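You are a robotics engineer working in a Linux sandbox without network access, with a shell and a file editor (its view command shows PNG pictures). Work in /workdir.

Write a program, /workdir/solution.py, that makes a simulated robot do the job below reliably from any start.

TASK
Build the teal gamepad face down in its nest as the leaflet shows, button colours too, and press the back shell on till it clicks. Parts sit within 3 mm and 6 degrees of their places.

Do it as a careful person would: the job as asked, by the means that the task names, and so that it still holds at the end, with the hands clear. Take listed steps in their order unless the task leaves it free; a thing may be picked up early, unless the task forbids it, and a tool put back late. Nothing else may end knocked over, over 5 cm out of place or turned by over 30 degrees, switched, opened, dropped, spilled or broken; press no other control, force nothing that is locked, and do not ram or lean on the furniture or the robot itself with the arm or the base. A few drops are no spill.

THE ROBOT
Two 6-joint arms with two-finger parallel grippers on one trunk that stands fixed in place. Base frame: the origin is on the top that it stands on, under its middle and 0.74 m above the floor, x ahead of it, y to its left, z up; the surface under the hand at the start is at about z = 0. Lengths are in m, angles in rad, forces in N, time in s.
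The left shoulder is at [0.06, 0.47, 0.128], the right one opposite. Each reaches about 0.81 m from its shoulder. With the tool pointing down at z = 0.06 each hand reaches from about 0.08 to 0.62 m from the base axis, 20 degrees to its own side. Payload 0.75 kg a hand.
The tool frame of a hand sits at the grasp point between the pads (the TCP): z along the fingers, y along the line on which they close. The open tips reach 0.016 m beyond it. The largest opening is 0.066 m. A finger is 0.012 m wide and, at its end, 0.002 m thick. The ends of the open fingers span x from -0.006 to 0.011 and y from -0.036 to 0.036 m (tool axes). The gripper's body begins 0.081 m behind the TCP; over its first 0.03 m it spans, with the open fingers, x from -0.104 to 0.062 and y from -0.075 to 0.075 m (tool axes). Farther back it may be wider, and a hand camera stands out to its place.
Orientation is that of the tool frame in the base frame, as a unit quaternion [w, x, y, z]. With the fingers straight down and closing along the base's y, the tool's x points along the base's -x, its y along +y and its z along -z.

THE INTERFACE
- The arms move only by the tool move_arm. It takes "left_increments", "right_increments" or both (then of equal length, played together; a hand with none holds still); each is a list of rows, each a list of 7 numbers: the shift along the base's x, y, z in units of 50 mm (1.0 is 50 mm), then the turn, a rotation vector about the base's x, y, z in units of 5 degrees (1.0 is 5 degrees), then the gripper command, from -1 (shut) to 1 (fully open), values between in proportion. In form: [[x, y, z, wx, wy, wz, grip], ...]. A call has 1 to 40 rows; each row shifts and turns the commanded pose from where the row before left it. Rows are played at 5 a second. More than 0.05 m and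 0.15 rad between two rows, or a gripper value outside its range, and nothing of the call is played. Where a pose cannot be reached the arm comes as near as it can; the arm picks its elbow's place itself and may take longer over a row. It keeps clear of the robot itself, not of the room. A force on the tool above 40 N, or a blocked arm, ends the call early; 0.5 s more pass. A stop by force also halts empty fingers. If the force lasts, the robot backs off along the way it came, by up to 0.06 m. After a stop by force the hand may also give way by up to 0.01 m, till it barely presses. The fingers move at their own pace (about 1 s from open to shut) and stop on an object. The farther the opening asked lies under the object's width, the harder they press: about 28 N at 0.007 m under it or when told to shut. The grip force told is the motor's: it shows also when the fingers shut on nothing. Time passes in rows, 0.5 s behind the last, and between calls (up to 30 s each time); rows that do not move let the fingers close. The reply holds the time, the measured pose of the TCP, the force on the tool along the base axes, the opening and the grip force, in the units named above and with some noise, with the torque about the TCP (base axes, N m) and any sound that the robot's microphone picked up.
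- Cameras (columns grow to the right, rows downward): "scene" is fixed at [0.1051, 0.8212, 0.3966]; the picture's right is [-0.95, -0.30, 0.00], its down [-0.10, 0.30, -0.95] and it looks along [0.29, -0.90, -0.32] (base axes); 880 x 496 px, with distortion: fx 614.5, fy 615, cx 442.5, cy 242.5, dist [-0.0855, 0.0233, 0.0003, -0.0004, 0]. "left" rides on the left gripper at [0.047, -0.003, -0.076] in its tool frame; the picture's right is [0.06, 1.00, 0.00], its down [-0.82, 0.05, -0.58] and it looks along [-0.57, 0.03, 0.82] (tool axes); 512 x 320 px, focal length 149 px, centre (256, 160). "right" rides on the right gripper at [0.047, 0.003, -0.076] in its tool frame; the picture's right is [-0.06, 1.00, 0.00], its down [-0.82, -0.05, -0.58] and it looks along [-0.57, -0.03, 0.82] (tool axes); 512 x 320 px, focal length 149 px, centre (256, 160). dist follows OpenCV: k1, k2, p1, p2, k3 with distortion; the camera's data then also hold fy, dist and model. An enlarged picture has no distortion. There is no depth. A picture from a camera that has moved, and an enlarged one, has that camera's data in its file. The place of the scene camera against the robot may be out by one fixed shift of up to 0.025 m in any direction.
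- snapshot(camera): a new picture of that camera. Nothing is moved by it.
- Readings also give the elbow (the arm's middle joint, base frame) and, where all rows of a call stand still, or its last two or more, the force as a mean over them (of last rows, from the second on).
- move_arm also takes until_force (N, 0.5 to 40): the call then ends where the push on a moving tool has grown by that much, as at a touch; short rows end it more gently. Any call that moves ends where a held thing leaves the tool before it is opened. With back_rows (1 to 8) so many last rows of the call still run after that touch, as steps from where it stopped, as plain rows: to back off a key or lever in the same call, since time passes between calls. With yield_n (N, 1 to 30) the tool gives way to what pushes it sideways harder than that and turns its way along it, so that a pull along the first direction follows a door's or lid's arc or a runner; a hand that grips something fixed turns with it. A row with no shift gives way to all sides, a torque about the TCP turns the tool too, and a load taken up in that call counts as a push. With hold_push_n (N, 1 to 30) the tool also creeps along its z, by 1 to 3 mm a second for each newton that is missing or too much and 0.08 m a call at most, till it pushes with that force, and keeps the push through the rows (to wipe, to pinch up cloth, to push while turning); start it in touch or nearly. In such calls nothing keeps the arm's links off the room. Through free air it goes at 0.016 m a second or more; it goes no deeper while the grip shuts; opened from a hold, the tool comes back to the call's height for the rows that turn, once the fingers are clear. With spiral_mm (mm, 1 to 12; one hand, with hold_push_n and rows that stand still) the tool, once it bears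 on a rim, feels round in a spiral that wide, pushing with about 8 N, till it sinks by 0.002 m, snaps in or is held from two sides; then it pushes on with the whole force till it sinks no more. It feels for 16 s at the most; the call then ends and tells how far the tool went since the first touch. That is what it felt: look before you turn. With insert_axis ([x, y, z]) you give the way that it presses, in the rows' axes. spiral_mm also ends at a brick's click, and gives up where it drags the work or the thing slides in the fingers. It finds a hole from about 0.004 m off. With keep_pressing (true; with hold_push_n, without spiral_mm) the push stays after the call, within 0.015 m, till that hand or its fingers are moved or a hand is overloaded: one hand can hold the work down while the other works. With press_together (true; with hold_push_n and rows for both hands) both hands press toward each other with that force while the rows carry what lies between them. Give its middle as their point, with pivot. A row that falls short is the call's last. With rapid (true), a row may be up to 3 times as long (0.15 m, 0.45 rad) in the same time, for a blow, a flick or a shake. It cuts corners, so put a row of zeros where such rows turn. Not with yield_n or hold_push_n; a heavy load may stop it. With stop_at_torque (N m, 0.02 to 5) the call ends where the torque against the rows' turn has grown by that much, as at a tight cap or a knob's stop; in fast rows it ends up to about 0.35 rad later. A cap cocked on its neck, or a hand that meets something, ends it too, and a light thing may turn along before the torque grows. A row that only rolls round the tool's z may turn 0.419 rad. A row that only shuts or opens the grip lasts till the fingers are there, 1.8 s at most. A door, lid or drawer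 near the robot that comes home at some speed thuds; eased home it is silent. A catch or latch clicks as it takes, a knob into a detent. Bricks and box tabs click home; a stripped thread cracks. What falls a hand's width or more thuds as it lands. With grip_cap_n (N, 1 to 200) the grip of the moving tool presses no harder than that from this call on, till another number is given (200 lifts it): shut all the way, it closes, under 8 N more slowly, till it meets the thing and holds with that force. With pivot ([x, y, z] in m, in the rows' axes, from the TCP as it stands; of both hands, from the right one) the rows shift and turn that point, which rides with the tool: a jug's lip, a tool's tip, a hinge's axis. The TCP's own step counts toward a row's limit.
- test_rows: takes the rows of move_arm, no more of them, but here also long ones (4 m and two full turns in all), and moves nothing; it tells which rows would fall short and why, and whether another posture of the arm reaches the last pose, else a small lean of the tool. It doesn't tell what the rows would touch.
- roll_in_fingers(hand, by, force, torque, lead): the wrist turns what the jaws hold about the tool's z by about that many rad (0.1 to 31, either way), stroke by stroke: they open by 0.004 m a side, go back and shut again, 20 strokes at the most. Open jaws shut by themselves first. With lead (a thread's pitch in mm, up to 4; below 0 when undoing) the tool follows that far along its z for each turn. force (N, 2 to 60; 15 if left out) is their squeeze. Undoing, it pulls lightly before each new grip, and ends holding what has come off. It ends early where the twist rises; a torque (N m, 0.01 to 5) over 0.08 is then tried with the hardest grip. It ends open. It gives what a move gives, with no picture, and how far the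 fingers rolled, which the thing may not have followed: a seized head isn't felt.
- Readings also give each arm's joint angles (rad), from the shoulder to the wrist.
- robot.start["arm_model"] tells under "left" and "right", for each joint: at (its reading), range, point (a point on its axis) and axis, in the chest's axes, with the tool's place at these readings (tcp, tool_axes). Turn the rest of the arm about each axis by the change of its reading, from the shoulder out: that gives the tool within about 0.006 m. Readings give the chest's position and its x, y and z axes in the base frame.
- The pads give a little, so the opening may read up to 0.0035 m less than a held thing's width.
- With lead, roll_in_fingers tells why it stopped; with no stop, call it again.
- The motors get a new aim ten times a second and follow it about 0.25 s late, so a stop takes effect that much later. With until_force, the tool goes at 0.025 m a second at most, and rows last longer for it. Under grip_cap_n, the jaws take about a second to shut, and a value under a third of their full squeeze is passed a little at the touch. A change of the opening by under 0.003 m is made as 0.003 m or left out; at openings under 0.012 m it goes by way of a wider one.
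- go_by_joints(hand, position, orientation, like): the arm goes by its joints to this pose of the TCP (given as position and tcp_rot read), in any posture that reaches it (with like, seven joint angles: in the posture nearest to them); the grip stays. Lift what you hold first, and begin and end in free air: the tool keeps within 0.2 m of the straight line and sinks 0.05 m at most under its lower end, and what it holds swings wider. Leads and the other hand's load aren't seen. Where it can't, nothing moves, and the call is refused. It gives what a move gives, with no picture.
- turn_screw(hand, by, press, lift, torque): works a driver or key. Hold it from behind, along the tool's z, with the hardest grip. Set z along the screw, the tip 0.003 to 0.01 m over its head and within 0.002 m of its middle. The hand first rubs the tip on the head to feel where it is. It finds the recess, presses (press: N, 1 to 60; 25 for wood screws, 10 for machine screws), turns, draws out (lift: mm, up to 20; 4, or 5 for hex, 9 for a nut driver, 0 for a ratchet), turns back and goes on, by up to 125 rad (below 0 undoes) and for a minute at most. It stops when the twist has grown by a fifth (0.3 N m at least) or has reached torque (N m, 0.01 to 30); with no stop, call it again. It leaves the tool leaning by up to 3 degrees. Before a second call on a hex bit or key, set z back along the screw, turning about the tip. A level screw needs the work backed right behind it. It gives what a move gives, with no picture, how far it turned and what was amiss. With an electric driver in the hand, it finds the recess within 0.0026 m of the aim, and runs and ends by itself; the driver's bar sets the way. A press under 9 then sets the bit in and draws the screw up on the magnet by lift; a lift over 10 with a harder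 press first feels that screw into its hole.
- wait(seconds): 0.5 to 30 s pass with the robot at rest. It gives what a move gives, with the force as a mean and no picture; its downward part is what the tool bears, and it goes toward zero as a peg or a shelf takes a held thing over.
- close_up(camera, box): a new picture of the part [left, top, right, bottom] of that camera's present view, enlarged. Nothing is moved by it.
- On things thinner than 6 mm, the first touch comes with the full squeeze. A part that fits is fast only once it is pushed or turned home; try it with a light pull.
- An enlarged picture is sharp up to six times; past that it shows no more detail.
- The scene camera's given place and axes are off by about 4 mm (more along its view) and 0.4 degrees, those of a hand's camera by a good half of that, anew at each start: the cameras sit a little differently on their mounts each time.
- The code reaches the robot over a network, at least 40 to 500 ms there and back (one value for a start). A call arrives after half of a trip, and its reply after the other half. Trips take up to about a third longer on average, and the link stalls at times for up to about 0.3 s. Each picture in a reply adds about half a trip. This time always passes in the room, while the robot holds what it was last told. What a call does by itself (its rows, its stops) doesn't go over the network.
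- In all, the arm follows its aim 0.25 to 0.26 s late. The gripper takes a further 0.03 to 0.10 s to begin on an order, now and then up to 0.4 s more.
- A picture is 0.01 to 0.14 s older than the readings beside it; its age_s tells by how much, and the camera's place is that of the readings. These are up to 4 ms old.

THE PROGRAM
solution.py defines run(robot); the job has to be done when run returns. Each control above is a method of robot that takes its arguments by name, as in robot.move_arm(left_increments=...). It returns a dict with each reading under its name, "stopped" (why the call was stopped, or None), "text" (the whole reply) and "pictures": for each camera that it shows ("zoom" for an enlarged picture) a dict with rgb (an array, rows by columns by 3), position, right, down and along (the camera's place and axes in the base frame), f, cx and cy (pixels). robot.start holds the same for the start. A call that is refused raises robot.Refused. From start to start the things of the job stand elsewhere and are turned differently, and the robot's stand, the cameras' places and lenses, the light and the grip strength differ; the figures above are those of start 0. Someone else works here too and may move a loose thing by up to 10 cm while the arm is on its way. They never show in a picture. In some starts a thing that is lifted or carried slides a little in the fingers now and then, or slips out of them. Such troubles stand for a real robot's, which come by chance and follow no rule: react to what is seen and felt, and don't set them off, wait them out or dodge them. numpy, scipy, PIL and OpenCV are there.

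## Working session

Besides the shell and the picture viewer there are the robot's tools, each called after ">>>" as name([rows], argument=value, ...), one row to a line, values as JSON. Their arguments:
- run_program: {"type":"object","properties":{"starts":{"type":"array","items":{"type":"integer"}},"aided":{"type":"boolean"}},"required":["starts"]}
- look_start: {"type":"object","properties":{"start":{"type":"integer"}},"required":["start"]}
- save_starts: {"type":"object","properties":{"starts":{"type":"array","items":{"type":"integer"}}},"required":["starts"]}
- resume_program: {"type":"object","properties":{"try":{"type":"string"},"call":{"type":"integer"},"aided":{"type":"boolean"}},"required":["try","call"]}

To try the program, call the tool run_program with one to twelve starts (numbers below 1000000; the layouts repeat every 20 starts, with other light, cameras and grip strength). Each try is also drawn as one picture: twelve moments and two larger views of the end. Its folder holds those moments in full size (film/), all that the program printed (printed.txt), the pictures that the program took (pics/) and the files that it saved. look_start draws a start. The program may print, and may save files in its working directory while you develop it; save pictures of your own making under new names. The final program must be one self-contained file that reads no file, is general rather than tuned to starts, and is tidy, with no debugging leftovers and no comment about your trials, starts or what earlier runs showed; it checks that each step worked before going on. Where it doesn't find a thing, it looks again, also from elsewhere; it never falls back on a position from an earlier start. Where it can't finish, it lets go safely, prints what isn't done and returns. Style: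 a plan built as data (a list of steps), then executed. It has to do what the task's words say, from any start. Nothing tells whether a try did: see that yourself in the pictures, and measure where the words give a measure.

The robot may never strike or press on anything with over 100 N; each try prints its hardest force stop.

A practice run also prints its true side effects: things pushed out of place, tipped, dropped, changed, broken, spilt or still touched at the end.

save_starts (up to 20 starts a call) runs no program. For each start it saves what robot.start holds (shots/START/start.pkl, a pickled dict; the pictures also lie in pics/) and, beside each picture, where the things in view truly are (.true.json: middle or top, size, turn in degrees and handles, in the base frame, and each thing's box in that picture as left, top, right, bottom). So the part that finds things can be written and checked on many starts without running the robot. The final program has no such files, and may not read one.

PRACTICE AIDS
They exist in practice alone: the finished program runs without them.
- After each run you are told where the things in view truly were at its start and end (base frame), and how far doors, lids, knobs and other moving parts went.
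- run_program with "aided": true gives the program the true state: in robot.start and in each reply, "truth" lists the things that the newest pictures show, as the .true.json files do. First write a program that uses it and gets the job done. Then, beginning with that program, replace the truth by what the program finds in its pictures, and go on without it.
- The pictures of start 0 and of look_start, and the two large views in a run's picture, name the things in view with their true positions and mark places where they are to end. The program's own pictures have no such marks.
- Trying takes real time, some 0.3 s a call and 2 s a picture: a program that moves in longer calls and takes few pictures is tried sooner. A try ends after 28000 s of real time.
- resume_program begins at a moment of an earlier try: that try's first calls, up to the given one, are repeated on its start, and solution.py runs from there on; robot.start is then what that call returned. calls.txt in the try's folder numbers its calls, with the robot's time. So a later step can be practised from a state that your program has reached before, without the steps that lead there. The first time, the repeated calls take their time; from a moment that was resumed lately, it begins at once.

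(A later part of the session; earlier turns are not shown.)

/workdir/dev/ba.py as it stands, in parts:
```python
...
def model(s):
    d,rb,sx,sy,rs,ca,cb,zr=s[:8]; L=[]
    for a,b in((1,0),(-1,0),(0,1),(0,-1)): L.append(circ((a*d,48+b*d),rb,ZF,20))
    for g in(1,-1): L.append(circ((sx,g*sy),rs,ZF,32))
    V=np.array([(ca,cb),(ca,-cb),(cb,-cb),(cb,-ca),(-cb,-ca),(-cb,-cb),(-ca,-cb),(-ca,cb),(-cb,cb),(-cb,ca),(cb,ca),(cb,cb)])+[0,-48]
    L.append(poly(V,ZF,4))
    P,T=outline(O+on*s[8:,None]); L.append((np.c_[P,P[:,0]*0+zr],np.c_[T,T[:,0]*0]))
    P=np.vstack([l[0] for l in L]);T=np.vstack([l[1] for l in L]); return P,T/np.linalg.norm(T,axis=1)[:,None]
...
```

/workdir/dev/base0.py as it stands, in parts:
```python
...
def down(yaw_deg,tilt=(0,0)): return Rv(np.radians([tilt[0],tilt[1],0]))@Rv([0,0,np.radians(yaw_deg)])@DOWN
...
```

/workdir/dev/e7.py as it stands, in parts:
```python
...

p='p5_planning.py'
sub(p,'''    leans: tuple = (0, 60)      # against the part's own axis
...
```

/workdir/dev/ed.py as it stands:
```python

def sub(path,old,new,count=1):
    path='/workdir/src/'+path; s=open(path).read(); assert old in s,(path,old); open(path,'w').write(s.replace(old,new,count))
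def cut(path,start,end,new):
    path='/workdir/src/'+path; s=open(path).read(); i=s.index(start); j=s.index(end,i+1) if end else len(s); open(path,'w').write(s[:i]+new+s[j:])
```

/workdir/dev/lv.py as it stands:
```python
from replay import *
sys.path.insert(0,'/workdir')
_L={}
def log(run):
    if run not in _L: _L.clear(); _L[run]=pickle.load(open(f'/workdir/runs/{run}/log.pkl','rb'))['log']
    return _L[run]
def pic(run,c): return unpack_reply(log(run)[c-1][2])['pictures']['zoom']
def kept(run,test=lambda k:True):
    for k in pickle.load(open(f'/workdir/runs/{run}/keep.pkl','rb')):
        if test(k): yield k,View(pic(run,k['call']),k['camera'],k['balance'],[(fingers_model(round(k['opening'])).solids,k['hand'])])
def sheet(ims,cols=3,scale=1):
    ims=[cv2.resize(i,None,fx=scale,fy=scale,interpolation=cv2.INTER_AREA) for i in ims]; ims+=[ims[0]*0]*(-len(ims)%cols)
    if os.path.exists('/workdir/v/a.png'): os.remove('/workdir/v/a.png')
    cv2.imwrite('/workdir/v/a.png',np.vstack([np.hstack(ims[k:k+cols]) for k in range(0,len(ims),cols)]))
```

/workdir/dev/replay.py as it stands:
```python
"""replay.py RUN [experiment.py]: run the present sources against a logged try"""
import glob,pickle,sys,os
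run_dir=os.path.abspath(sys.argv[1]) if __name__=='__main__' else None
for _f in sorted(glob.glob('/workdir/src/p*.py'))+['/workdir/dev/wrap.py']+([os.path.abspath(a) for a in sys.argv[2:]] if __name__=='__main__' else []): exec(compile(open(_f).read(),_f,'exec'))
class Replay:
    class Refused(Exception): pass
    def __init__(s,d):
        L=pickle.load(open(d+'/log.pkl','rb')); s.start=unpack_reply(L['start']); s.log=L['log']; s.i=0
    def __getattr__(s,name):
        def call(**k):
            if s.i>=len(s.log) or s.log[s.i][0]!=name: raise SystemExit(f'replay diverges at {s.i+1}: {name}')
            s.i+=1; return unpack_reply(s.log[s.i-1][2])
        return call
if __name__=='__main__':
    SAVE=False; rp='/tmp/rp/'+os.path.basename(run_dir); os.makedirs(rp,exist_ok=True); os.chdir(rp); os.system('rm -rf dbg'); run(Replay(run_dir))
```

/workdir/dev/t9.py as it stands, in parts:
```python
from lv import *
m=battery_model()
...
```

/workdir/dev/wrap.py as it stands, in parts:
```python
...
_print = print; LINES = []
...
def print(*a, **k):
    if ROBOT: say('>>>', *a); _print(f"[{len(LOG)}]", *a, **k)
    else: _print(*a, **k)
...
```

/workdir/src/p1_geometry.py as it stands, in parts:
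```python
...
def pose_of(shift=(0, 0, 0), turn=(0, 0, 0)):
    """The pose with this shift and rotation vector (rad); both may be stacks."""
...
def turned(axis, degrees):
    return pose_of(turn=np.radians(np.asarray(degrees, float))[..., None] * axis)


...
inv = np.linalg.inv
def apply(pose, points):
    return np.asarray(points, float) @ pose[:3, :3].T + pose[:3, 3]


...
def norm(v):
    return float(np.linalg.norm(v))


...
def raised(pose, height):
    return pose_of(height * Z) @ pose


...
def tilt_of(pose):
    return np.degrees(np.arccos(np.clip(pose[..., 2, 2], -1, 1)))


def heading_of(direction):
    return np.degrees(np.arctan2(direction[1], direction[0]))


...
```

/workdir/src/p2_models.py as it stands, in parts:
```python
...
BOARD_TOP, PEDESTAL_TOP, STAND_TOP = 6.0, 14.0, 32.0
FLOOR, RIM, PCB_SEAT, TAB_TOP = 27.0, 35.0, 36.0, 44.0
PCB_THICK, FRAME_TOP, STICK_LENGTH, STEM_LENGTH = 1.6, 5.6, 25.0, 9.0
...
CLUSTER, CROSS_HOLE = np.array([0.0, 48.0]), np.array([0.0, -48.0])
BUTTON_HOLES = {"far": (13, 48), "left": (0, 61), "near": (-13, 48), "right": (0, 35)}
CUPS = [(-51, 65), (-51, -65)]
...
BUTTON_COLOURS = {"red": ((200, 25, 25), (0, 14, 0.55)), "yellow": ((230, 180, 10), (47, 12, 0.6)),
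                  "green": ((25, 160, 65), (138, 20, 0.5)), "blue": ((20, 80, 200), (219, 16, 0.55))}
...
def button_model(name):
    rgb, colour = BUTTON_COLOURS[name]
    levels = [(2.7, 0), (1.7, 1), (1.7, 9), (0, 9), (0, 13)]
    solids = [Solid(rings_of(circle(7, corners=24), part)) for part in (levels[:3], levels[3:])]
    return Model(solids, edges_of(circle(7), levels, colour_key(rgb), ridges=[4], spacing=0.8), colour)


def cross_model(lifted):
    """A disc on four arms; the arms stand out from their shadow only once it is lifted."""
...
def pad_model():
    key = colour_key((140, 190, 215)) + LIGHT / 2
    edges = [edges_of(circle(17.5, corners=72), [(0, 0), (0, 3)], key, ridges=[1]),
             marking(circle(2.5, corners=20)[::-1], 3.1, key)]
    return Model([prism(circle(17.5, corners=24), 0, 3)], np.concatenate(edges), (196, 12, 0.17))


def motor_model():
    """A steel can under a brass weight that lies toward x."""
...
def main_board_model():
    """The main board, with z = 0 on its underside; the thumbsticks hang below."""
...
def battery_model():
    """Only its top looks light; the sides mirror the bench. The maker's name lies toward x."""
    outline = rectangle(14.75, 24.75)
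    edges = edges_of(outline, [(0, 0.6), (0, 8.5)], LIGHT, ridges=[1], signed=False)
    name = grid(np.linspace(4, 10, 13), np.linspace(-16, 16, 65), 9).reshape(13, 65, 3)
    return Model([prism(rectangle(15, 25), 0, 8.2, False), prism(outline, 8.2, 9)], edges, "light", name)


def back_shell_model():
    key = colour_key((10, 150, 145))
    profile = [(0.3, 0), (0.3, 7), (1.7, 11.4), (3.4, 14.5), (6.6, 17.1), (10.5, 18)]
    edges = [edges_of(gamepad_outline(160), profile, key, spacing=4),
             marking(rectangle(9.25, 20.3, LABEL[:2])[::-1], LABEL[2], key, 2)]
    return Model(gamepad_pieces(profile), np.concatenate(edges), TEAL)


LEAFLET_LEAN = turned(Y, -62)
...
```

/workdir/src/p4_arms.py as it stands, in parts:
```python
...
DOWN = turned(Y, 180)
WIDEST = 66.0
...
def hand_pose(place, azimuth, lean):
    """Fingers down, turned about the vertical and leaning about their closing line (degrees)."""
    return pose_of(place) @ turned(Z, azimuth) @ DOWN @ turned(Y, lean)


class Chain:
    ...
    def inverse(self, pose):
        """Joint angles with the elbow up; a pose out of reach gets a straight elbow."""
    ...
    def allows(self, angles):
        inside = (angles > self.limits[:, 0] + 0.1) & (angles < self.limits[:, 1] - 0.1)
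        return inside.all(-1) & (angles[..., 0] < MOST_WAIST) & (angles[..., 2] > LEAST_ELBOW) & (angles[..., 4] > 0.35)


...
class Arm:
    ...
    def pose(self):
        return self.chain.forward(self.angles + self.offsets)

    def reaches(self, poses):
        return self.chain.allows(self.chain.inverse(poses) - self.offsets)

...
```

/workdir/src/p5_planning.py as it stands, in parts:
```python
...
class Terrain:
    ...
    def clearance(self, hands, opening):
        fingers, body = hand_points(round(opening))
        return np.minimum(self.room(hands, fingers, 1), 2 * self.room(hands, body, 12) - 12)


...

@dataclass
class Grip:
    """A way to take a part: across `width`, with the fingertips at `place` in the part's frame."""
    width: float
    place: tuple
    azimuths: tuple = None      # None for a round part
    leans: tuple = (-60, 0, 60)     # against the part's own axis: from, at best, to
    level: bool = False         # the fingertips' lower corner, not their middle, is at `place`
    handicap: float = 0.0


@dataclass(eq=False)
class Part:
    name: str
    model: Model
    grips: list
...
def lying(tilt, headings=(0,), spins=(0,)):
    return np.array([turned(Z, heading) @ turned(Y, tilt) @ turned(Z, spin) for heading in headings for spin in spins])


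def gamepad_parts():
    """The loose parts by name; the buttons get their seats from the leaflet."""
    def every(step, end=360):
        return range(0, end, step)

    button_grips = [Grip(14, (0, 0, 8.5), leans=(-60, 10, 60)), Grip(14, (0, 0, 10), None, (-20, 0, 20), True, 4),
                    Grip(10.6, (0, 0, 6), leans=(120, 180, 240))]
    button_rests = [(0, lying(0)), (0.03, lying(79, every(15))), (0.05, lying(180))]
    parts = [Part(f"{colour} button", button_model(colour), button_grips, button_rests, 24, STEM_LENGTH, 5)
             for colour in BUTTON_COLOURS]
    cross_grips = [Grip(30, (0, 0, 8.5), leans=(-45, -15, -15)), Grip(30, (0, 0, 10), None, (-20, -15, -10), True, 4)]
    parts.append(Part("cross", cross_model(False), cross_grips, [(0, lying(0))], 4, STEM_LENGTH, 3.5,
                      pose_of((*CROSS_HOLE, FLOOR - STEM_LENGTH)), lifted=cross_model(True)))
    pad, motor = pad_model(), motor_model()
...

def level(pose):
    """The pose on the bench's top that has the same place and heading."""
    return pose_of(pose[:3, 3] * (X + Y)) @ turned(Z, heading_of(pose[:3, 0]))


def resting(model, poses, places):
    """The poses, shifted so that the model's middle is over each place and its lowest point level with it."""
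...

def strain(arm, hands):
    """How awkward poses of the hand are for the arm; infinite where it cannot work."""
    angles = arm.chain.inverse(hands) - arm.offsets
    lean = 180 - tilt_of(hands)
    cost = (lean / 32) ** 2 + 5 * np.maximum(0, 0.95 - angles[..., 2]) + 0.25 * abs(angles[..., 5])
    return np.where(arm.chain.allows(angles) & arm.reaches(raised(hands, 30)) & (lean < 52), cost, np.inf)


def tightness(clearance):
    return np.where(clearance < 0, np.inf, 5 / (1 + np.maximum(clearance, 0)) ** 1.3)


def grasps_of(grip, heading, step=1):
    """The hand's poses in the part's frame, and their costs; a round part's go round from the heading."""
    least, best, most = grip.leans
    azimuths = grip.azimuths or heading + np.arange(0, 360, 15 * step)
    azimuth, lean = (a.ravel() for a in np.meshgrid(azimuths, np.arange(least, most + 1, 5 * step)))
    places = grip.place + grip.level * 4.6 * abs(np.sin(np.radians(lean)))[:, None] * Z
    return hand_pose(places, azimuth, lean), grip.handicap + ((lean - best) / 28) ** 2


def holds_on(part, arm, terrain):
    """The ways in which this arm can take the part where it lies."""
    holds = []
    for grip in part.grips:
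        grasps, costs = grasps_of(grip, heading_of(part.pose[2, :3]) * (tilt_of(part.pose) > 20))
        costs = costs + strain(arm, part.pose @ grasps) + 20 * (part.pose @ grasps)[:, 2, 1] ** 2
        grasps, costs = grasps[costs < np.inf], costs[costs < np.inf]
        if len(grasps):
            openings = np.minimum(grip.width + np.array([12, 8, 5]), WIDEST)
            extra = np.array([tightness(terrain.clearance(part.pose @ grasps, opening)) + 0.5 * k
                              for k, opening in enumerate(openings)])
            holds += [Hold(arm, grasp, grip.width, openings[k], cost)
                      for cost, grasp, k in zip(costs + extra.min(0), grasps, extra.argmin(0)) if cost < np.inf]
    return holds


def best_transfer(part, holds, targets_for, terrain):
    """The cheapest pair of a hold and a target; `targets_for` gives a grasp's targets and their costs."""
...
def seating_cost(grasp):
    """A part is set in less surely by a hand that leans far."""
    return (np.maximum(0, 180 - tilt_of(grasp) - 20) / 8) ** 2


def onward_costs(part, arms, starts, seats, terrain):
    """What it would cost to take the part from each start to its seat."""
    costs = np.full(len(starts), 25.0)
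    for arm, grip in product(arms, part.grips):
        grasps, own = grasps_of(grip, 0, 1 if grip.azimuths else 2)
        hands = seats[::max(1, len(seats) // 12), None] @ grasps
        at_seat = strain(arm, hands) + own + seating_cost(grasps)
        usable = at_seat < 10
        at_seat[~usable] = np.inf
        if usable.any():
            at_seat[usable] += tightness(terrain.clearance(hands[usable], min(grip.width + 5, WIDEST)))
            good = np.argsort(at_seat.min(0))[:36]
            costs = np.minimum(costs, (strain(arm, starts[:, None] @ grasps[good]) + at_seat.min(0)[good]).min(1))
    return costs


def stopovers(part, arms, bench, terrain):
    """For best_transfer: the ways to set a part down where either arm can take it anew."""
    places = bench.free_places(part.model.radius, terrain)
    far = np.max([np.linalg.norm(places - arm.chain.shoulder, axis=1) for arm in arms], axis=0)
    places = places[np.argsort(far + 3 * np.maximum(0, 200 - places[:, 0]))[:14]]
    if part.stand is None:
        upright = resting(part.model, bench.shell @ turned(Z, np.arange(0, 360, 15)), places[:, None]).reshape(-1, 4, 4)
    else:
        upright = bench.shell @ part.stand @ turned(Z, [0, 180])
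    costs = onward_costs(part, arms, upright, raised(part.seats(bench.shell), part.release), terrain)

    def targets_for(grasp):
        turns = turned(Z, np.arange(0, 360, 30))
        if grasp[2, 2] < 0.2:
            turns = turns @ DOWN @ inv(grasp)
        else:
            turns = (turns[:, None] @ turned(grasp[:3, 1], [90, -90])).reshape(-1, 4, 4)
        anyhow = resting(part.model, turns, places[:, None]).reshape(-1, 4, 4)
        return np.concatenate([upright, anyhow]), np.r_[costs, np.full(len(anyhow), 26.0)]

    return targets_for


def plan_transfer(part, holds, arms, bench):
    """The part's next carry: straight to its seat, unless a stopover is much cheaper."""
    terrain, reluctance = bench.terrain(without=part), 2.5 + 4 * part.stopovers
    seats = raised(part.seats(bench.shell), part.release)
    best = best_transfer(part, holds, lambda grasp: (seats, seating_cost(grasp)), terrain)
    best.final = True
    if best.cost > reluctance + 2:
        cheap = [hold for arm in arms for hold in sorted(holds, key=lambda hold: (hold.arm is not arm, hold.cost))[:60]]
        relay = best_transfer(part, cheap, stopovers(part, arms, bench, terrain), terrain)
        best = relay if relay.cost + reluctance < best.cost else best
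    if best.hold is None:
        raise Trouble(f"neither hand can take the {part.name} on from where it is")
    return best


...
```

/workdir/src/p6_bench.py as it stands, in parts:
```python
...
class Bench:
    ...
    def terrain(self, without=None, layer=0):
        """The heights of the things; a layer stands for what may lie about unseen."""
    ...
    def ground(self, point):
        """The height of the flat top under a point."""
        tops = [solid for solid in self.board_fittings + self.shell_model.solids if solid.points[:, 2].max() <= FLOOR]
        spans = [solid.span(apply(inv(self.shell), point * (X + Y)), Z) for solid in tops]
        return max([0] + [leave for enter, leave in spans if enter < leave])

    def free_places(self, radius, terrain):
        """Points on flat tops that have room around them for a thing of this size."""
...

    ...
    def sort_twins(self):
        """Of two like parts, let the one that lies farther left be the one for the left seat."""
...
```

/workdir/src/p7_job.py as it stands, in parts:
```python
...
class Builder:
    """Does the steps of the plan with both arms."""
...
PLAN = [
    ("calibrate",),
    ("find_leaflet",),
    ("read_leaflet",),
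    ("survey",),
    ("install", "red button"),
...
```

```bash
cd /workdir/dev; cat > t10.py <<'E'
from lv import *
import json,time,random
names={'red pad button':['red button'],'yellow pad button':['yellow button'],'blue pad button':['blue button'],'green pad button':['green button'],'direction cross':['cross'],'contact pad':['left pad','right pad'],'main board':['main board'],'flat battery':['battery'],'upright rumble motor':['left motor','right motor'],'teal back shell':['back shell']}
def setup(s):
    class R: start=pickle.load(open(f'/workdir/shots/{s}/start.pkl','rb'))
    b=Builder(R); B=b.bench; T=json.load(open(f'/workdir/shots/{s}/pics/000_scene.true.json'))['things']
    wb=[t for t in T if 'work board' in t['name']][0]; B.shell=pose_of((wb['centre'][0]*1000+.7,wb['centre'][1]*1000,0))
    lf=[t for t in T if 'leaflet' in t['name']]
    B.leaflet=B.shell@pose_of((170,0,0))@LEAFLET_LEAN
    if lf: B.leaflet[1,3]=lf[0]['centre'][1]*1000
    holes=list(BUTTON_HOLES.values()); random.Random(s).shuffle(holes)
    for c,h in zip(BUTTON_COLOURS,holes): B.parts[c+' button'].seat=pose_of((*h,FLOOR-9))
    for t in T:
        key=[k for k in names if k in t['name'] or ('motor' in k and 'motor' in t['name'])]
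        for n in (names[key[0]] if key else []):
            p=B.parts[n]
            if p.pose is None:
                c=np.array(t['centre'])*1000; P=turned(Z,t['yaw']+90)@turned(Y,t['tilt'])
                P[:3,3]=c-P[:3,:3]@p.model.middle
                low=apply(P,p.model.points)[:,2].min(); g=B.ground(c)
                if n=='main board' and t['tilt']<10: P[2,3]=np.clip(P[2,3],25,32) if abs(P[2,3]-32)>2 else 32
                else: P[2,3]+=g-low
                p.pose=P; p.score=1; break
    B.sort_twins(); return b
if __name__=='__main__':
  for s in map(int,sys.argv[1:]):
    b=setup(s); B=b.bench; t0=time.process_time(); out=[]
    for step in PLAN[4:16]:
        p=B.parts[step[1]]; txt=step[1][:7]+':'
        if p.pose is None: out.append(txt+'unseen'); p.pose=B.shell@p.seat; p.seated=True; continue
        try:
            for k in range(5):
                ter=B.terrain(without=p); holds=[h for a in b.arms for h in holds_on(p,a,ter)]
                t=plan_transfer(p,holds,b.arms,B); H=t.target@t.hold.grasp
                l=lambda h:round((180-tilt_of(h))*np.sign(h[2,0]))
                txt+=f" {t.hold.arm.side[0]}{t.cost:.0f}[{l(p.pose@t.hold.grasp)},{l(H)}"+(f" c{ter.clearance(H[None],min(t.hold.width+5,66))[0]} q{t.hold.arm.chain.inverse(H)[2]:.1f}]" if t.final else ']')
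                p.pose=t.target; p.stopovers+=1
                if t.final: break
        except Trouble as e: txt+=' FAIL'
        p.seated=True; out.append(txt)
    _print(s,B.shell[:2,3].round(),f'{time.process_time()-t0:.0f}s',' | '.join(out),flush=True)
E
sed -i 's/^from replay import \*/from replay import *\nfrom replay import _print/' lv.py; sed -i 's/^from lv import \*/from lv import *\nfrom replay import _print/' t10.py; (python3 t10.py 0 1 2 3 4 5 6 7 8 9 > /tmp/a.txt 2>&1 & python3 t10.py 10 11 12 13 14 15 16 17 18 19 > /tmp/b.txt 2>&1; wait); cat /tmp/a.txt /tmp/b.txt
```

```text
0 [351.  50.] 5s red but: r3[20,20 c5 q0.8] | yellow : l3[15,15 c3 q1.6] | blue bu: l2[-5,-5 c3 q1.3] | green b: l4[20,20 c1 q1.2] | cross: l2[-15,-15 c2 q1.2] | left pa: l3[10,10 c1 q1.2] | right p: l3[10,10 c1 q1.1] | left mo: l1[-15,-15 c8 q1.9] | right m: r1[0,0 c8 q1.2] | main bo: r8[-4,45] r1[-15,-15 c12 q1.0] | battery: r1[-15,-15 c12 q1.0] | back sh: l1[0,0 c6 q1.2]
1 [351. -50.] 4s red but: l2[-5,-5 c4 q0.9] | yellow : r2[10,10 c3 q1.1] | blue bu: r4[5,5 c1 q1.0] | green b: r1[-5,-5 c5 q1.1] | cross: r3[-15,-15 c2 q1.6] | left pa: l3[15,15 c1 q1.2] | right p: r5[25,25 c2 q1.7] | left mo: FAIL | right m: r1[5,5 c7 q1.6] | main bo: r1[0,0 c12 q1.3] | battery: r1[0,0 c12 q1.2] | back sh: l2[-15,-15 c6 q1.0]
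2 [ 301. -100.] 4s red but: r1[5,5 c2 q1.2] | yellow : r1[-5,-5 c7 q1.5] | blue bu: r3[5,5 c1 q1.3] | green b: r2[-5,-5 c3 q1.5] | cross: r2[-15,-15 c2 q2.0] | left pa: l3[15,15 c1 q0.9] | right p: r3[10,10 c1 q1.6] | left mo: r1[5,5 c7 q1.3] | right m: r3[18,-10 c5 q2.1] | main bo: r1[0,0 c12 q1.6] | battery: r1[0,0 c12 q1.6] | back sh: l2[-20,-20 c6 q0.9]
3 [351. -50.] 5s red but: r1[0,0 c4 q1.0] | yellow : r2[10,10 c3 q1.1] | blue bu: l2[-10,-10 c2 q1.2] | green b: r2[5,5 c5 q1.1] | cross: r4[-20,-20 c1 q1.8] | left pa: l3[15,15 c1 q1.2] | right p: r5[25,25 c2 q1.8] | left mo: r1[0,0 c6 q1.0] | right m: r1[5,5 c7 q1.6] | main bo: r1[0,0 c12 q1.3] | battery: r1[0,0 c12 q1.3] | back sh: l2[-15,-15 c6 q1.0]
4 [351.   0.] 4s red but: l1[5,5 c9 q1.2] | yellow : r3[15,15 c3 q0.9] | blue bu: r4[-15,-15 c1 q0.9] | green b: l2[5,5 c2 q1.0] | cross: l3[-20,-20 c2 q0.9] | left pa: l3[10,10 c1 q0.9] | right p: l4[20,20 c1 q1.0] | left mo: r2[10,10 c8 q0.9] | right m: r2[16,-5 c4 q1.5] | main bo: r1[-1,0 c12 q0.9] | battery: r1[0,0 c12 q0.9] | back sh: l1[-5,-5 c6 q1.0]
5 [ 351. -100.] 5s red but: r2[10,10 c3 q1.4] | yellow : r2[5,5 c2 q1.0] | blue bu: r2[-10,-10 c7 q1.4] | green b: r2[-5,-5 c3 q1.4] | cross: r2[-15,-15 c2 q1.9] | left pa: l4[25,25 c2 q0.9] | right p: r4[15,15 c1 q1.4] | left mo: r3[8,15] r1[5,5 c8 q1.3] | right m: r1[5,5 c8 q1.8] | main bo: r1[0,0 c12 q1.5] | battery: r1[0,0 c12 q1.5] | back sh: l4[-20,-20 c6 q0.7]
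6 [301.   0.] 4s red but: l1[0,0 c4 q1.3] | yellow : r2[10,10 c5 q1.0] | blue bu: l2[10,10 c3 q1.4] | green b: l2[-5,-5 c3 q1.5] | cross: l2[-15,-15 c2 q1.0] | left pa: l2[10,10 c1 q1.1] | right p: l3[10,10 c1 q1.0] | left mo: l3[20,20 c3 q1.9] | right m: r2[19,5 c7 q1.5] | main bo: r1[0,0 c12 q1.1] | battery: r1[0,0 c12 q1.1] | back sh: l1[0,0 c6 q1.1]
7 [351. -50.] 5s red but: l2[10,10 c5 q1.2] | yellow : r2[-10,-10 c4 q1.1] | blue bu: FAIL | green b: r3[5,5 c1 q1.0] | cross: l6[-25,-25 c2 q0.6] | left pa: l3[15,15 c1 q1.2] | right p: r5[25,25 c2 q1.7] | left mo: r1[5,5 c8 q1.1] | right m: r1[-5,-5 c7 q1.8] | main bo: r1[0,0 c12 q1.3] | battery: r1[5,5 c12 q1.1] | back sh: l2[-15,-15 c6 q1.0]
8 [351.   0.] 4s red but: r3[15,15 c3 q0.9] | yellow : l2[10,10 c8 q1.1] | blue bu: l2[-5,-5 c3 q1.4] | green b: l2[5,5 c2 q1.0] | cross: r2[-15,-15 c2 q1.5] | left pa: l3[10,10 c1 q0.9] | right p: l4[20,20 c1 q1.0] | left mo: l2[15,15 c8 q1.1] | right m: r1[5,5 c7 q1.3] | main bo: r1[1,0 c12 q0.9] | battery: r1[-5,-5 c12 q1.1] | back sh: l1[-5,-5 c6 q1.0]
9 [351. -50.] 5s red but: l2[10,10 c3 q1.0] | yellow : l3[-10,-10 c2 q1.2] | blue bu: r2[-5,-5 c3 q1.1] | green b: l1[-5,-5 c5 q1.0] | cross: r2[-15,-15 c2 q1.7] | left pa: l3[15,15 c1 q1.2] | right p: r5[25,25 c2 q1.8] | left mo: r1[0,0 c6 q1.0] | right m: r1[5,5 c8 q1.6] | main bo: r5[-17,35] r1[0,0 c12 q1.3] | battery: r1[0,0 c12 q1.3] | back sh: l2[-15,-15 c6 q1.0]
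10 [351. -50.] 5s red but: r3[10,10 c4 q1.2] | yellow : r2[-10,-10 c7 q1.1] | blue bu: l2[10,10 c3 q1.0] | green b: r3[-5,-5 c1 q1.0] | cross: l5[-25,-25 c2 q0.6] | left pa: l3[15,15 c1 q1.2] | right p: r5[25,25 c2 q1.7] | left mo: r3[22,0 c3 q1.0] | right m: r1[5,5 c5 q1.6] | main bo: r1[0,0 c12 q1.3] | battery: r1[0,0 c12 q1.2] | back sh: l2[-15,-15 c6 q1.0]
11 [351. -50.] 6s red but: r2[10,10 c3 q1.1] | yellow : r3[-5,-5 c1 q1.0] | blue bu: r2[-5,-5 c3 q1.1] | green b: r1[-5,-5 c5 q1.1] | cross: l3[-15,-15] r2[-15,-15 c2 q1.7] | left pa: l3[15,15 c1 q1.2] | right p: r5[25,25 c2 q1.7] | left mo: r3[-20,5 c5 q1.0] | right m: r1[0,0 c8 q1.7] | main bo: r1[0,0 c12 q1.3] | battery: r1[0,0 c12 q1.2] | back sh: l2[-15,-15 c6 q1.0]
12 [351. -50.] 5s red but: r3[10,10 c3 q1.1] | yellow : r1[0,0 c9 q1.0] | blue bu: r2[-10,-10 c3 q1.2] | green b: FAIL | cross: r3[-20,-20 c2 q1.7] | left pa: l3[15,15 c1 q1.2] | right p: r5[25,25 c2 q1.7] | left mo: r1[0,0 c6 q1.0] | right m: r1[0,0 c8 q1.7] | main bo: r1[0,0 c12 q1.3] | battery: r1[0,0 c12 q1.2] | back sh: l2[-15,-15 c6 q1.0]
13 [301.  50.] 6s red but: l3[15,15 c3 q1.2] | yellow : r33[-28,0] l15[-23,35 c2 q1.7] | blue bu: r30[-24,0] r8[20,-35] l1[0,0 c4 q1.6] | green b: l3[-15,-15 c2 q1.8] | cross: l2[-15,-15 c2 q1.2] | left pa: l3[10,10 c1 q1.4] | right p: l3[10,10 c1 q1.3] | left mo: l3[20,20 c2 q2.0] | right m: r1[0,0 c8 q1.3] | main bo: r1[-10,-10 c12 q1.0] | battery: r1[-10,-10 c12 q1.0] | back sh: l1[0,0 c6 q1.4]
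14 [301. -50.] 5s red but: l1[5,5 c4 q1.1] | yellow : r2[10,10 c5 q1.0] | blue bu: r3[5,5 c1 q1.0] | green b: l2[10,10 c5 q1.3] | cross: l5[-20,-20 c1 q0.7] | left pa: l3[15,15 c1 q1.3] | right p: r5[-25,-25 c2 q1.8] | left mo: r1[5,5 c7 q1.0] | right m: r1[0,0 c8 q1.8] | main bo: r1[-6,-5 c12 q1.4] | battery: r1[0,0 c12 q1.4] | back sh: l1[-10,-10 c6 q1.0]
15 [ 301. -100.] 5s red but: r1[5,5 c5 q1.4] | yellow : l2[10,10 c7 q1.0] | blue bu: r2[-10,-10 c4 q1.5] | green b: r3[-10,-10 c1 q1.5] | cross: r2[-15,-15 c2 q1.9] | left pa: l3[15,15 c1 q0.9] | right p: r3[10,10 c1 q1.6] | left mo: r31[-35,0] r3[-35,20] l1[0,0 c8 q1.0] | right m: r1[5,5 c8 q1.9] | main bo: r1[0,0 c12 q1.6] | battery: r1[0,0 c12 q1.6] | back sh: l2[-20,-20 c6 q0.9]
16 [ 351. -100.] 4s red but: r2[0,0 c2 q1.2] | yellow : r2[-10,-10 c3 q1.4] | blue bu: r1[5,5 c7 q1.3] | green b: FAIL | cross: r2[-15,-15 c2 q1.9] | left pa: l4[25,25 c2 q0.9] | right p: r4[15,15 c1 q1.4] | left mo: r1[5,5 c7 q1.2] | right m: r1[5,5 c8 q1.8] | main bo: r1[0,0 c12 q1.5] | battery: r1[0,0 c12 q1.5] | back sh: l4[-20,-20 c6 q0.7]
17 [ 351. -100.] 4s red but: l4[20,20 c3 q0.8] | yellow : r1[5,5 c9 q1.2] | blue bu: r3[10,10 c2 q1.5] | green b: r2[5,5 c2 q1.0] | cross: r3[-20,-20 c2 q1.9] | left pa: l4[25,25 c2 q0.9] | right p: r4[15,15 c1 q1.4] | left mo: r2[-22,0 c4 q1.3] | right m: r1[5,5 c7 q1.9] | main bo: r1[0,0 c12 q1.5] | battery: r1[0,0 c12 q1.5] | back sh: l4[-20,-20 c6 q0.7]
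18 [351. -50.] 5s red but: r1[0,0 c9 q1.0] | yellow : r1[0,0 c4 q1.0] | blue bu: r2[-10,-10 c4 q1.1] | green b: r3[5,5 c1 q1.0] | cross: r4[-25,-25 c2 q1.6] | left pa: l3[15,15 c1 q1.2] | right p: r5[25,25 c2 q1.8] | left mo: r1[0,0 c8 q1.0] | right m: r1[0,0 c8 q1.7] | main bo: r1[0,0 c12 q1.3] | battery: r1[0,0 c12 q1.2] | back sh: l2[-15,-15 c6 q1.0]
19 [ 301. -100.] 5s red but: r2[5,5 c2 q1.2] | yellow : r1[5,5 c5 q1.4] | blue bu: r2[-5,-5 c2 q1.3] | green b: r1[5,5 c5 q1.5] | cross: l3[-15,-15] r2[-15,-15 c2 q2.0] | left pa: l3[15,15 c1 q0.9] | right p: r3[10,10 c1 q1.6] | left mo: r1[5,5 c8 q1.4] | right m: r1[5,5 c8 q1.9] | main bo: r1[0,0 c12 q1.6] | battery: r1[0,0 c12 q1.6] | back sh: l2[-20,-20 c6 q0.9]
```

```bash
cd /workdir/dev; cat > e8.py <<'E'
from ed import *
p='p5_planning.py'
cut(p,'@dataclass\nclass Grip','@dataclass(eq=False)\nclass Part','''@dataclass
class Grip:
    """A way to take a part: across `width`, with the fingertips `depth` past `place` in the part's frame.

    Without a depth, the lower corner of the fingertips comes level with `place`.
    """
    width: float
    place: tuple
    leans: tuple                # against the part's own axis: from, at best, to
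    azimuths: tuple = None      # None for a round part
    depth: float = None
    handicap: float = 0.0


''')
cut(p,'    button_grips = ','def level(pose)','''    def across(widths, place, lean):
        return [Grip(width, place, (-lean, 0, lean), azimuths) for width, azimuths in zip(widths, ((90, 270), (0, 180)))]

    button_grips = [Grip(14, (0, 0, 11), (-120, 10, 120), depth=2.5), Grip(14, (0, 0, 10), (-20, 0, 20), handicap=4),
                    Grip(10.6, (0, 0, 4), (120, 180, 240), depth=2)]
    button_rests = [(0, lying(0)), (0.03, lying(79, every(15))), (0.05, lying(180))]
    parts = [Part(f"{colour} button", button_model(colour), button_grips, button_rests, 24, STEM_LENGTH, 5)
             for colour in BUTTON_COLOURS]
    cross_grips = [Grip(30, (0, 0, 11), (-45, -15, -15), depth=2.5), Grip(30, (0, 0, 10), (-20, -15, -10), handicap=4)]
    parts.append(Part("cross", cross_model(False), cross_grips, [(0, lying(0))], 4, STEM_LENGTH, 3.5,
                      pose_of((*CROSS_HOLE, FLOOR - STEM_LENGTH)), lifted=cross_model(True)))
    pad, motor = pad_model(), motor_model()
    motor_rests = [(0, lying(0, every(15)))] + [(0.03, lying(90, [heading], every(45))) for heading in every(30)]
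    for side, centre, cup in zip(("left", "right"), (CLUSTER, CROSS_HOLE), CUPS):
        parts.append(Part(f"{side} pad", pad, [Grip(35, (0, 0, 0.3), (-35, 5, 35))],
                          [(0, lying(0))], 24, 4.5, 0.5, pose_of((*centre, FLOOR + 4))))
        parts.append(Part(f"{side} motor", motor, [Grip(22, (0, 0, 12), (-120, 5, 120), depth=2.5)],
                          motor_rests, 1, 6, 0.5, pose_of((*cup, FLOOR))))
    parts.append(Part("main board", main_board_model(), across((34.6, 54.6), (-4, 0, 2.3), 60),
                      [(0, lying(0, every(6))), (0.02, lying(50, every(8)))], 1, 7.5, 0,
                      pose_of((-6, 0, PCB_SEAT)), pose_of((80, -185, STAND_TOP))))
    parts.append(Part("battery", battery_model(), across((30, 50), (0, 0, 4.6), 45),
                      [(0, lying(0, every(6, 180)))], 1, 4, 0, pose_of((-10, 0, PCB_SEAT + PCB_THICK))))
    parts.append(Part("back shell", back_shell_model(), across((58.3,), (-5, 0, 1.5), 40),
                      [(0, lying(0, every(6)))], 1, TAB_TOP - RIM, 1, pose_of(RIM * Z)))
    return {part.name: part for part in parts}


''')
sub(p,'''    cost = (lean / 32) ** 2 + 5 * np.maximum(0, 0.95 - angles[..., 2]) + 0.25 * abs(angles[..., 5])
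''','''    cost = (lean / 32) ** 2 + 20 * hands[..., 2, 1] ** 2 + 5 * np.maximum(0, 0.95 - angles[..., 2]) + abs(angles[..., 5]) / 4
''')
cut(p,'def grasps_of','def holds_on','''def grasps_of(grip, pose, step=1):
    """The hand's poses in the frame of a part that lies in this pose, and their costs."""
    least, best, most = grip.leans
    azimuths = grip.azimuths or heading_of(pose[2, :3]) * (tilt_of(pose) > 20) + np.arange(0, 360, 15 * step)
    azimuth, lean = (a.ravel() for a in np.meshgrid(azimuths, np.arange(least, most + 1, 5 * step)))
    grasps = hand_pose(grip.place, azimuth, lean)
    if grip.depth is None:
        grasps[:, 2, 3] += 4.6 * abs(grasps[:, 2, 0])
    else:
        grasps = grasps @ pose_of(grip.depth * Z)
    return grasps, grip.handicap + np.minimum(((lean - best) / 28) ** 2, 4)


''')
sub(p,'''        grasps, costs = grasps_of(grip, heading_of(part.pose[2, :3]) * (tilt_of(part.pose) > 20))
        costs = costs + strain(arm, part.pose @ grasps) + 20 * (part.pose @ grasps)[:, 2, 1] ** 2
        grasps, costs = grasps[costs < np.inf], costs[costs < np.inf]
''','''        grasps, costs = grasps_of(grip, part.pose)
        costs = costs + strain(arm, part.pose @ grasps)
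        grasps, costs = grasps[costs < 20], costs[costs < 20]
''')
cut(p,'def onward_costs','def plan_transfer','''def onward_costs(part, arms, starts, seats, terrain):
    """What it would cost to take the part from each start to its seat."""
    costs = np.full(len(starts), 30.0)
    for arm, grip in product(arms, part.grips):
        grasps, own = grasps_of(grip, starts[0], 1 if grip.azimuths else 2)
        hands = seats[::max(1, len(seats) // 12), None] @ grasps
        at_seat = strain(arm, hands) + own + seating_cost(grasps)
        usable = (at_seat < 25) & ((starts[0] @ grasps)[:, 2, 2] < -0.6)
        at_seat[~usable] = np.inf
        if usable.any():
            at_seat[usable] += tightness(terrain.clearance(hands[usable], min(grip.width + 5, WIDEST)))
            good = np.argsort(at_seat.min(0))[:48]
            costs = np.minimum(costs, (strain(arm, starts[:, None] @ grasps[good]) + at_seat.min(0)[good]).min(1))
    return costs


def stopovers(part, arms, bench, terrain):
    """For best_transfer: the ways to set a part down where either arm can take it anew."""
    places = bench.free_places(part.model.radius, terrain)
    far = np.max([np.linalg.norm(places - arm.chain.shoulder, axis=1) for arm in arms], axis=0)
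    places = places[np.argsort(far + 3 * np.maximum(0, 200 - places[:, 0]))[:42:3]]

    def spread(pose, step):
        return resting(part.model, turned(Z, np.arange(0, 360, step)) @ pose, places[:, None]).reshape(-1, 4, 4)

    groups = [spread(bench.shell, 15) if part.stand is None else bench.shell @ part.stand @ turned(Z, [0, 180])]
    if part.pose is not None and tilt_of(part.pose) > 30:
        groups.append(spread(part.pose, 30))
    seats = raised(part.seats(bench.shell), part.release)
    costs = np.concatenate([onward_costs(part, arms, group, seats, terrain) for group in groups])

    def targets_for(grasp):
        """Besides those, the part can go under an upright hand, or on its side if it is upside down."""
        turns = [DOWN @ inv(grasp)] if grasp[2, 2] < 0.5 else turned(grasp[:3, 1], [90, -90])
        anyhow = np.concatenate([spread(turn, 45) for turn in turns])
        return np.concatenate([*groups, anyhow]), np.r_[costs, np.full(len(anyhow), 29.0)]

    return targets_for


''')
E
python3 e8.py; sed -i "s/def setup(s):/def setup(s,dh=0):/; s/P=turned(Z,t\['yaw'\]+90)@/P=turned(Z,t['yaw']+90+dh*(t['tilt']>30))@/; s/  for s in map(int,sys.argv\[1:\]):/  for s,dh in [(int(a.split(':')[0]),int((a+':0').split(':')[1])) for a in sys.argv[1:]]:/; s/b=setup(s);/b=setup(s,dh);/; s/p.seated=True; out.append(txt)/p.seated=True; out+=[txt]*(k>0 or 'FAIL' in txt or t.cost>5.5)/" t10.py; (python3 t10.py 0 0:90 0:180 0:270 1 1:90 1:180 1:270 7 7:90 7:180 7:270 9 9:90 9:180 9:270 > /tmp/a.txt 2>&1 & python3 t10.py 12 12:90 12:180 12:270 13 13:90 13:180 15 15:90 15:180 16 16:90 16:180 16:270 > /tmp/b.txt 2>&1; wait); cat /tmp/a.txt /tmp/b.txt
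```

```text
Traceback (most recent call last):
  File "/workdir/dev/t10.py", line 41, in <module>
    p.seated=True; out+=[txt]*(k>0 or 'FAIL' in txt or t.cost>5.5)
                        ~~~~~^^~~~~~~~~~~~~~~~~~~~~~~~~~~~~~~~~~~~
TypeError: can't multiply sequence by non-int of type 'numpy.bool'
Traceback (most recent call last):
  File "/workdir/dev/t10.py", line 41, in <module>
    p.seated=True; out+=[txt]*(k>0 or 'FAIL' in txt or t.cost>5.5)
                        ~~~~~^^~~~~~~~~~~~~~~~~~~~~~~~~~~~~~~~~~~~
TypeError: can't multiply sequence by non-int of type 'numpy.bool'
```

```bash
cd /workdir/dev; sed -i "s/out+=\[txt\]\*(k>0/out+=[txt]*bool(k>0/" t10.py; (python3 t10.py 0 0:90 0:180 0:270 1 1:90 1:180 1:270 7 7:90 7:180 7:270 9 9:90 9:180 9:270 > /tmp/a.txt 2>&1 & python3 t10.py 12 12:90 12:180 12:270 13 13:90 13:180 15 15:90 15:180 16 16:90 16:180 16:270 > /tmp/b.txt 2>&1; wait); cat /tmp/a.txt /tmp/b.txt
```

```text
0 [351.  50.] 5s main bo: r7[-4,-4] r3[-29,20 c12 q0.9]
0 [351.  50.] 5s main bo: l6[-39,10 c12 q1.4]
0 [351.  50.] 5s 
0 [351.  50.] 5s main bo: FAIL
1 [351. -50.] 8s left mo: l35[-30,0] l33[0,0] l33[0,0] l33[0,0] l33[0,0]
1 [351. -50.] 8s left mo: l46[30,0] l33[0,0] l33[0,0] l33[0,0] l33[0,0]
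1 [351. -50.] 5s left mo: l34[-35,0] l6[-36,20 c1 q1.5]
1 [351. -50.] 6s left mo: l46[30,0] l10[-52,45] l1[0,0 c8 q1.2]
7 [351. -50.] 8s blue bu: r16[-22,-22] r12[-6,-6] l11[29,-50] l1[5,5 c7 q1.1] | cross: l3[-15,-15] r2[-15,-15 c2 q1.7]
7 [351. -50.] 6s blue bu: FAIL | cross: l3[-15,-15] r2[-15,-15 c2 q1.7]
7 [351. -50.] 7s blue bu: r17[-24,-24] r18[-39,40 c5 q1.4] | cross: l3[-15,-15] r2[-15,-15 c2 q1.7]
7 [351. -50.] 6s blue bu: FAIL | cross: l3[-15,-15] r2[-15,-15 c2 q1.7]
9 [351. -50.] 6s main bo: r5[-17,35] r1[0,0 c12 q1.3]
9 [351. -50.] 5s main bo: r5[12,-40] r1[0,0 c12 q1.3]
9 [351. -50.] 5s 
9 [351. -50.] 5s 
12 [351. -50.] 7s green b: r13[11,11] l12[-1,-1] r14[-39,40 c1 q1.6]
12 [351. -50.] 5s green b: FAIL
12 [351. -50.] 7s green b: r18[17,17] l12[4,4] r14[-39,40 c1 q1.6]
12 [351. -50.] 5s green b: FAIL
13 [301.  50.] 11s yellow : l22[-20,-20] r13[-1,-1] r13[-1,-1] r13[-1,-1] r13[-1,-1] | blue bu: r11[-24,-24] l11[-24,-24] l20[-34,45 c0 q1.0]
13 [301.  50.] 9s yellow : l18[19,19] l13[-24,-24] r13[-1,-1] r13[-1,-1] r13[-1,-1] | blue bu: FAIL
13 [301.  50.] 9s yellow : l18[19,19] l15[6,6] l13[-39,40 c2 q1.8] | blue bu: r12[6,6] r12[-6,-6] l20[-34,45 c0 q1.0]
15 [ 301. -100.] 7s left mo: r34[5,0] r33[0,0] r33[0,0] r33[0,0] r33[0,0]
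15 [ 301. -100.] 7s left mo: r42[-30,0] r33[0,0] r33[0,0] r33[0,0] r33[0,0]
15 [ 301. -100.] 7s left mo: r34[5,0] r33[0,0] r33[0,0] r33[0,0] r33[0,0]
16 [ 351. -100.] 7s green b: r13[6,6] r12[-24,-24] r20[-34,45 c0 q1.9]
16 [ 351. -100.] 7s green b: r15[-21,-21] l12[-6,-6] r14[-39,40 c1 q1.8]
16 [ 351. -100.] 7s green b: r12[-24,-24] r12[-24,-24] r20[-34,45 c0 q1.9]
16 [ 351. -100.] 6s green b: r14[-24,-24] r12[-24,-24] r20[-34,45 c0 q1.9]
```

```bash
cd /workdir/dev; cat > e9.py <<'E'
from ed import *
p='p5_planning.py'
sub(p,'''    return np.where(arm.chain.allows(angles) & arm.reaches(raised(hands, 30)) & (lean < 52), cost, np.inf)
''','''    return np.where(arm.chain.allows(angles) & arm.reaches(raised(hands, 30)) & clears_bench(hands), cost, np.inf)
''')
sub(p,'''def strain(arm, hands):''','''def clears_bench(hands):
    """Whether the gripper's body stays off a flat top; it bulges more on the side away from its camera."""
    return (hands[..., 2, 2] < -0.54) & (hands[..., 2, 0] < 0.65)


def strain(arm, hands):''')
cut(p,'def onward_costs','def stopovers','''def onward_costs(part, arms, starts, seats, terrain):
    """What it would cost to take the part from each start to its seat, or else to stand it up elsewhere."""
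    costs = np.full(len(starts), 30.0)
    for arm, grip in product(arms, part.grips):
        grasps, own = grasps_of(grip, starts[0], 1 if grip.azimuths else 2)
        usable = clears_bench(grasps) & clears_bench(starts[0] @ grasps)
        grasps, own = grasps[usable], own[usable]
        if len(grasps):
            hands = seats[::max(1, len(seats) // 12), None] @ grasps
            at_seat = np.minimum(strain(arm, hands) + seating_cost(grasps), 12)
            at_seat[at_seat < 12] += tightness(terrain.clearance(hands[at_seat < 12], min(grip.width + 5, WIDEST)))
            own = own + np.minimum(at_seat.min(0), 12)
            good = np.argsort(own)[:48]
            costs = np.minimum(costs, (strain(arm, starts[:, None] @ grasps[good]) + own[good]).min(1))
    return costs


''')
sub(p,'''        cheap = [hold for arm in arms for hold in sorted(holds, key=lambda hold: (hold.arm is not arm, hold.cost))[:60]]
        relay = best_transfer(part, cheap, stopovers''','''        relay = best_transfer(part, holds, stopovers''')
E
python3 e9.py;  (python3 t10.py 0 0:90 0:180 0:270 1 1:90 1:180 1:270 7 7:90 7:180 7:270 9 9:90 9:180 9:270 > /tmp/a.txt 2>&1 & python3 t10.py 12 12:90 12:180 12:270 13 13:90 13:180 15 15:90 15:180 16 16:90 16:180 16:270 > /tmp/b.txt 2>&1; wait); cat /tmp/a.txt /tmp/b.txt; python3 - <<'E'
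import json
for i in (0,1,7,9,12,13,15,16):
    T=json.load(open(f'/workdir/shots/{i}/pics/000_scene.true.json'))['things']
    print(i,[(t['name'][:8],t['centre'],t['yaw'],t['tilt']) for t in T if t['tilt']>30 and 'leaf' not in t['name']])
E
```

```text
0 [351.  50.] 4s main bo: r7[-4,-4] r3[-29,20 c12 q0.9]
0 [351.  50.] 4s main bo: l6[-39,10 c12 q1.4]
0 [351.  50.] 4s 
0 [351.  50.] 4s main bo: FAIL
1 [351. -50.] 8s left mo: l24[-30,-30] l21[0,0] l21[0,0] l21[0,0] l21[0,0]
1 [351. -50.] 8s left mo: l39[30,30] l21[0,0] l21[0,0] l21[0,0] l21[0,0]
1 [351. -50.] 7s left mo: l23[-35,-35] r21[5,5] l12[38,-55] l1[0,0 c8 q1.2]
1 [351. -50.] 7s left mo: l39[30,30] l7[-55,35] l1[0,0 c8 q1.2]
7 [351. -50.] 8s blue bu: r16[-22,-22] r12[-6,-6] l11[29,-50] l1[5,5 c7 q1.1] | cross: l3[-15,-15] r2[-15,-15 c2 q1.7]
7 [351. -50.] 6s blue bu: FAIL | cross: l3[-15,-15] r2[-15,-15 c2 q1.7]
7 [351. -50.] 7s blue bu: r17[-29,-29] r9[-44,35 c5 q1.4] | cross: l3[-15,-15] r2[-15,-15 c2 q1.7]
7 [351. -50.] 6s blue bu: FAIL | cross: l3[-15,-15] r2[-15,-15 c2 q1.7]
9 [351. -50.] 6s main bo: r5[-17,35] r1[0,0 c12 q1.3]
9 [351. -50.] 6s main bo: r5[12,-40] r1[0,0 c12 q1.3]
9 [351. -50.] 6s 
9 [351. -50.] 6s 
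12 [351. -50.] 7s green b: r13[11,11] l12[-1,-1] r14[-39,40 c1 q1.6]
12 [351. -50.] 6s green b: FAIL
12 [351. -50.] 7s green b: r18[17,17] l12[4,4] r14[-39,40 c1 q1.6]
12 [351. -50.] 6s green b: FAIL
13 [301.  50.] 9s yellow : r19[-34,-34] l13[-39,40 c2 q1.8] | blue bu: r11[-24,-24] l11[-24,-24] l11[-24,-24] l11[-24,-24] l11[-24,-24]
13 [301.  50.] 8s yellow : l18[19,19] l13[-24,-24] r13[-1,-1] r13[-1,-1] r13[-1,-1] | blue bu: FAIL
13 [301.  50.] 9s yellow : l18[19,19] l15[6,6] l13[-39,40 c2 q1.8] | blue bu: r12[6,6] r12[-6,-6] r11[-1,-1] r11[-1,-1] l28[29,-50 c0 q1.1]
15 [ 301. -100.] 5s left mo: r21[5,5] r21[0,0] l15[35,-55] l1[0,0 c8 q1.0]
15 [ 301. -100.] 6s left mo: r36[-30,-30] l21[0,0] l21[0,0] l21[0,0] l21[0,0]
15 [ 301. -100.] 6s left mo: r22[5,5] l21[0,0] l21[0,0] l21[0,0] l21[0,0]
16 [ 351. -100.] 8s green b: r13[6,6] r12[-24,-24] r12[-24,-24] r12[-24,-24] r12[-24,-24]
16 [ 351. -100.] 6s green b: r15[-21,-21] l12[-6,-6] r14[-39,40 c1 q1.8]
16 [ 351. -100.] 8s green b: r12[-24,-24] r12[-24,-24] r12[-24,-24] r12[-24,-24] r12[-24,-24]
16 [ 351. -100.] 8s green b: r14[-24,-24] r12[-24,-24] r12[-24,-24] r12[-24,-24] r12[-24,-24]
0 [('main boa', [0.474, -0.123, 0.015], -69.0, 49), ('blue jac', [0.438, -0.376, 0.006], -90.0, 90)]Traceback (most recent call last):
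  File "<stdin>", line 4, in <module>
KeyError: 'tilt'
```

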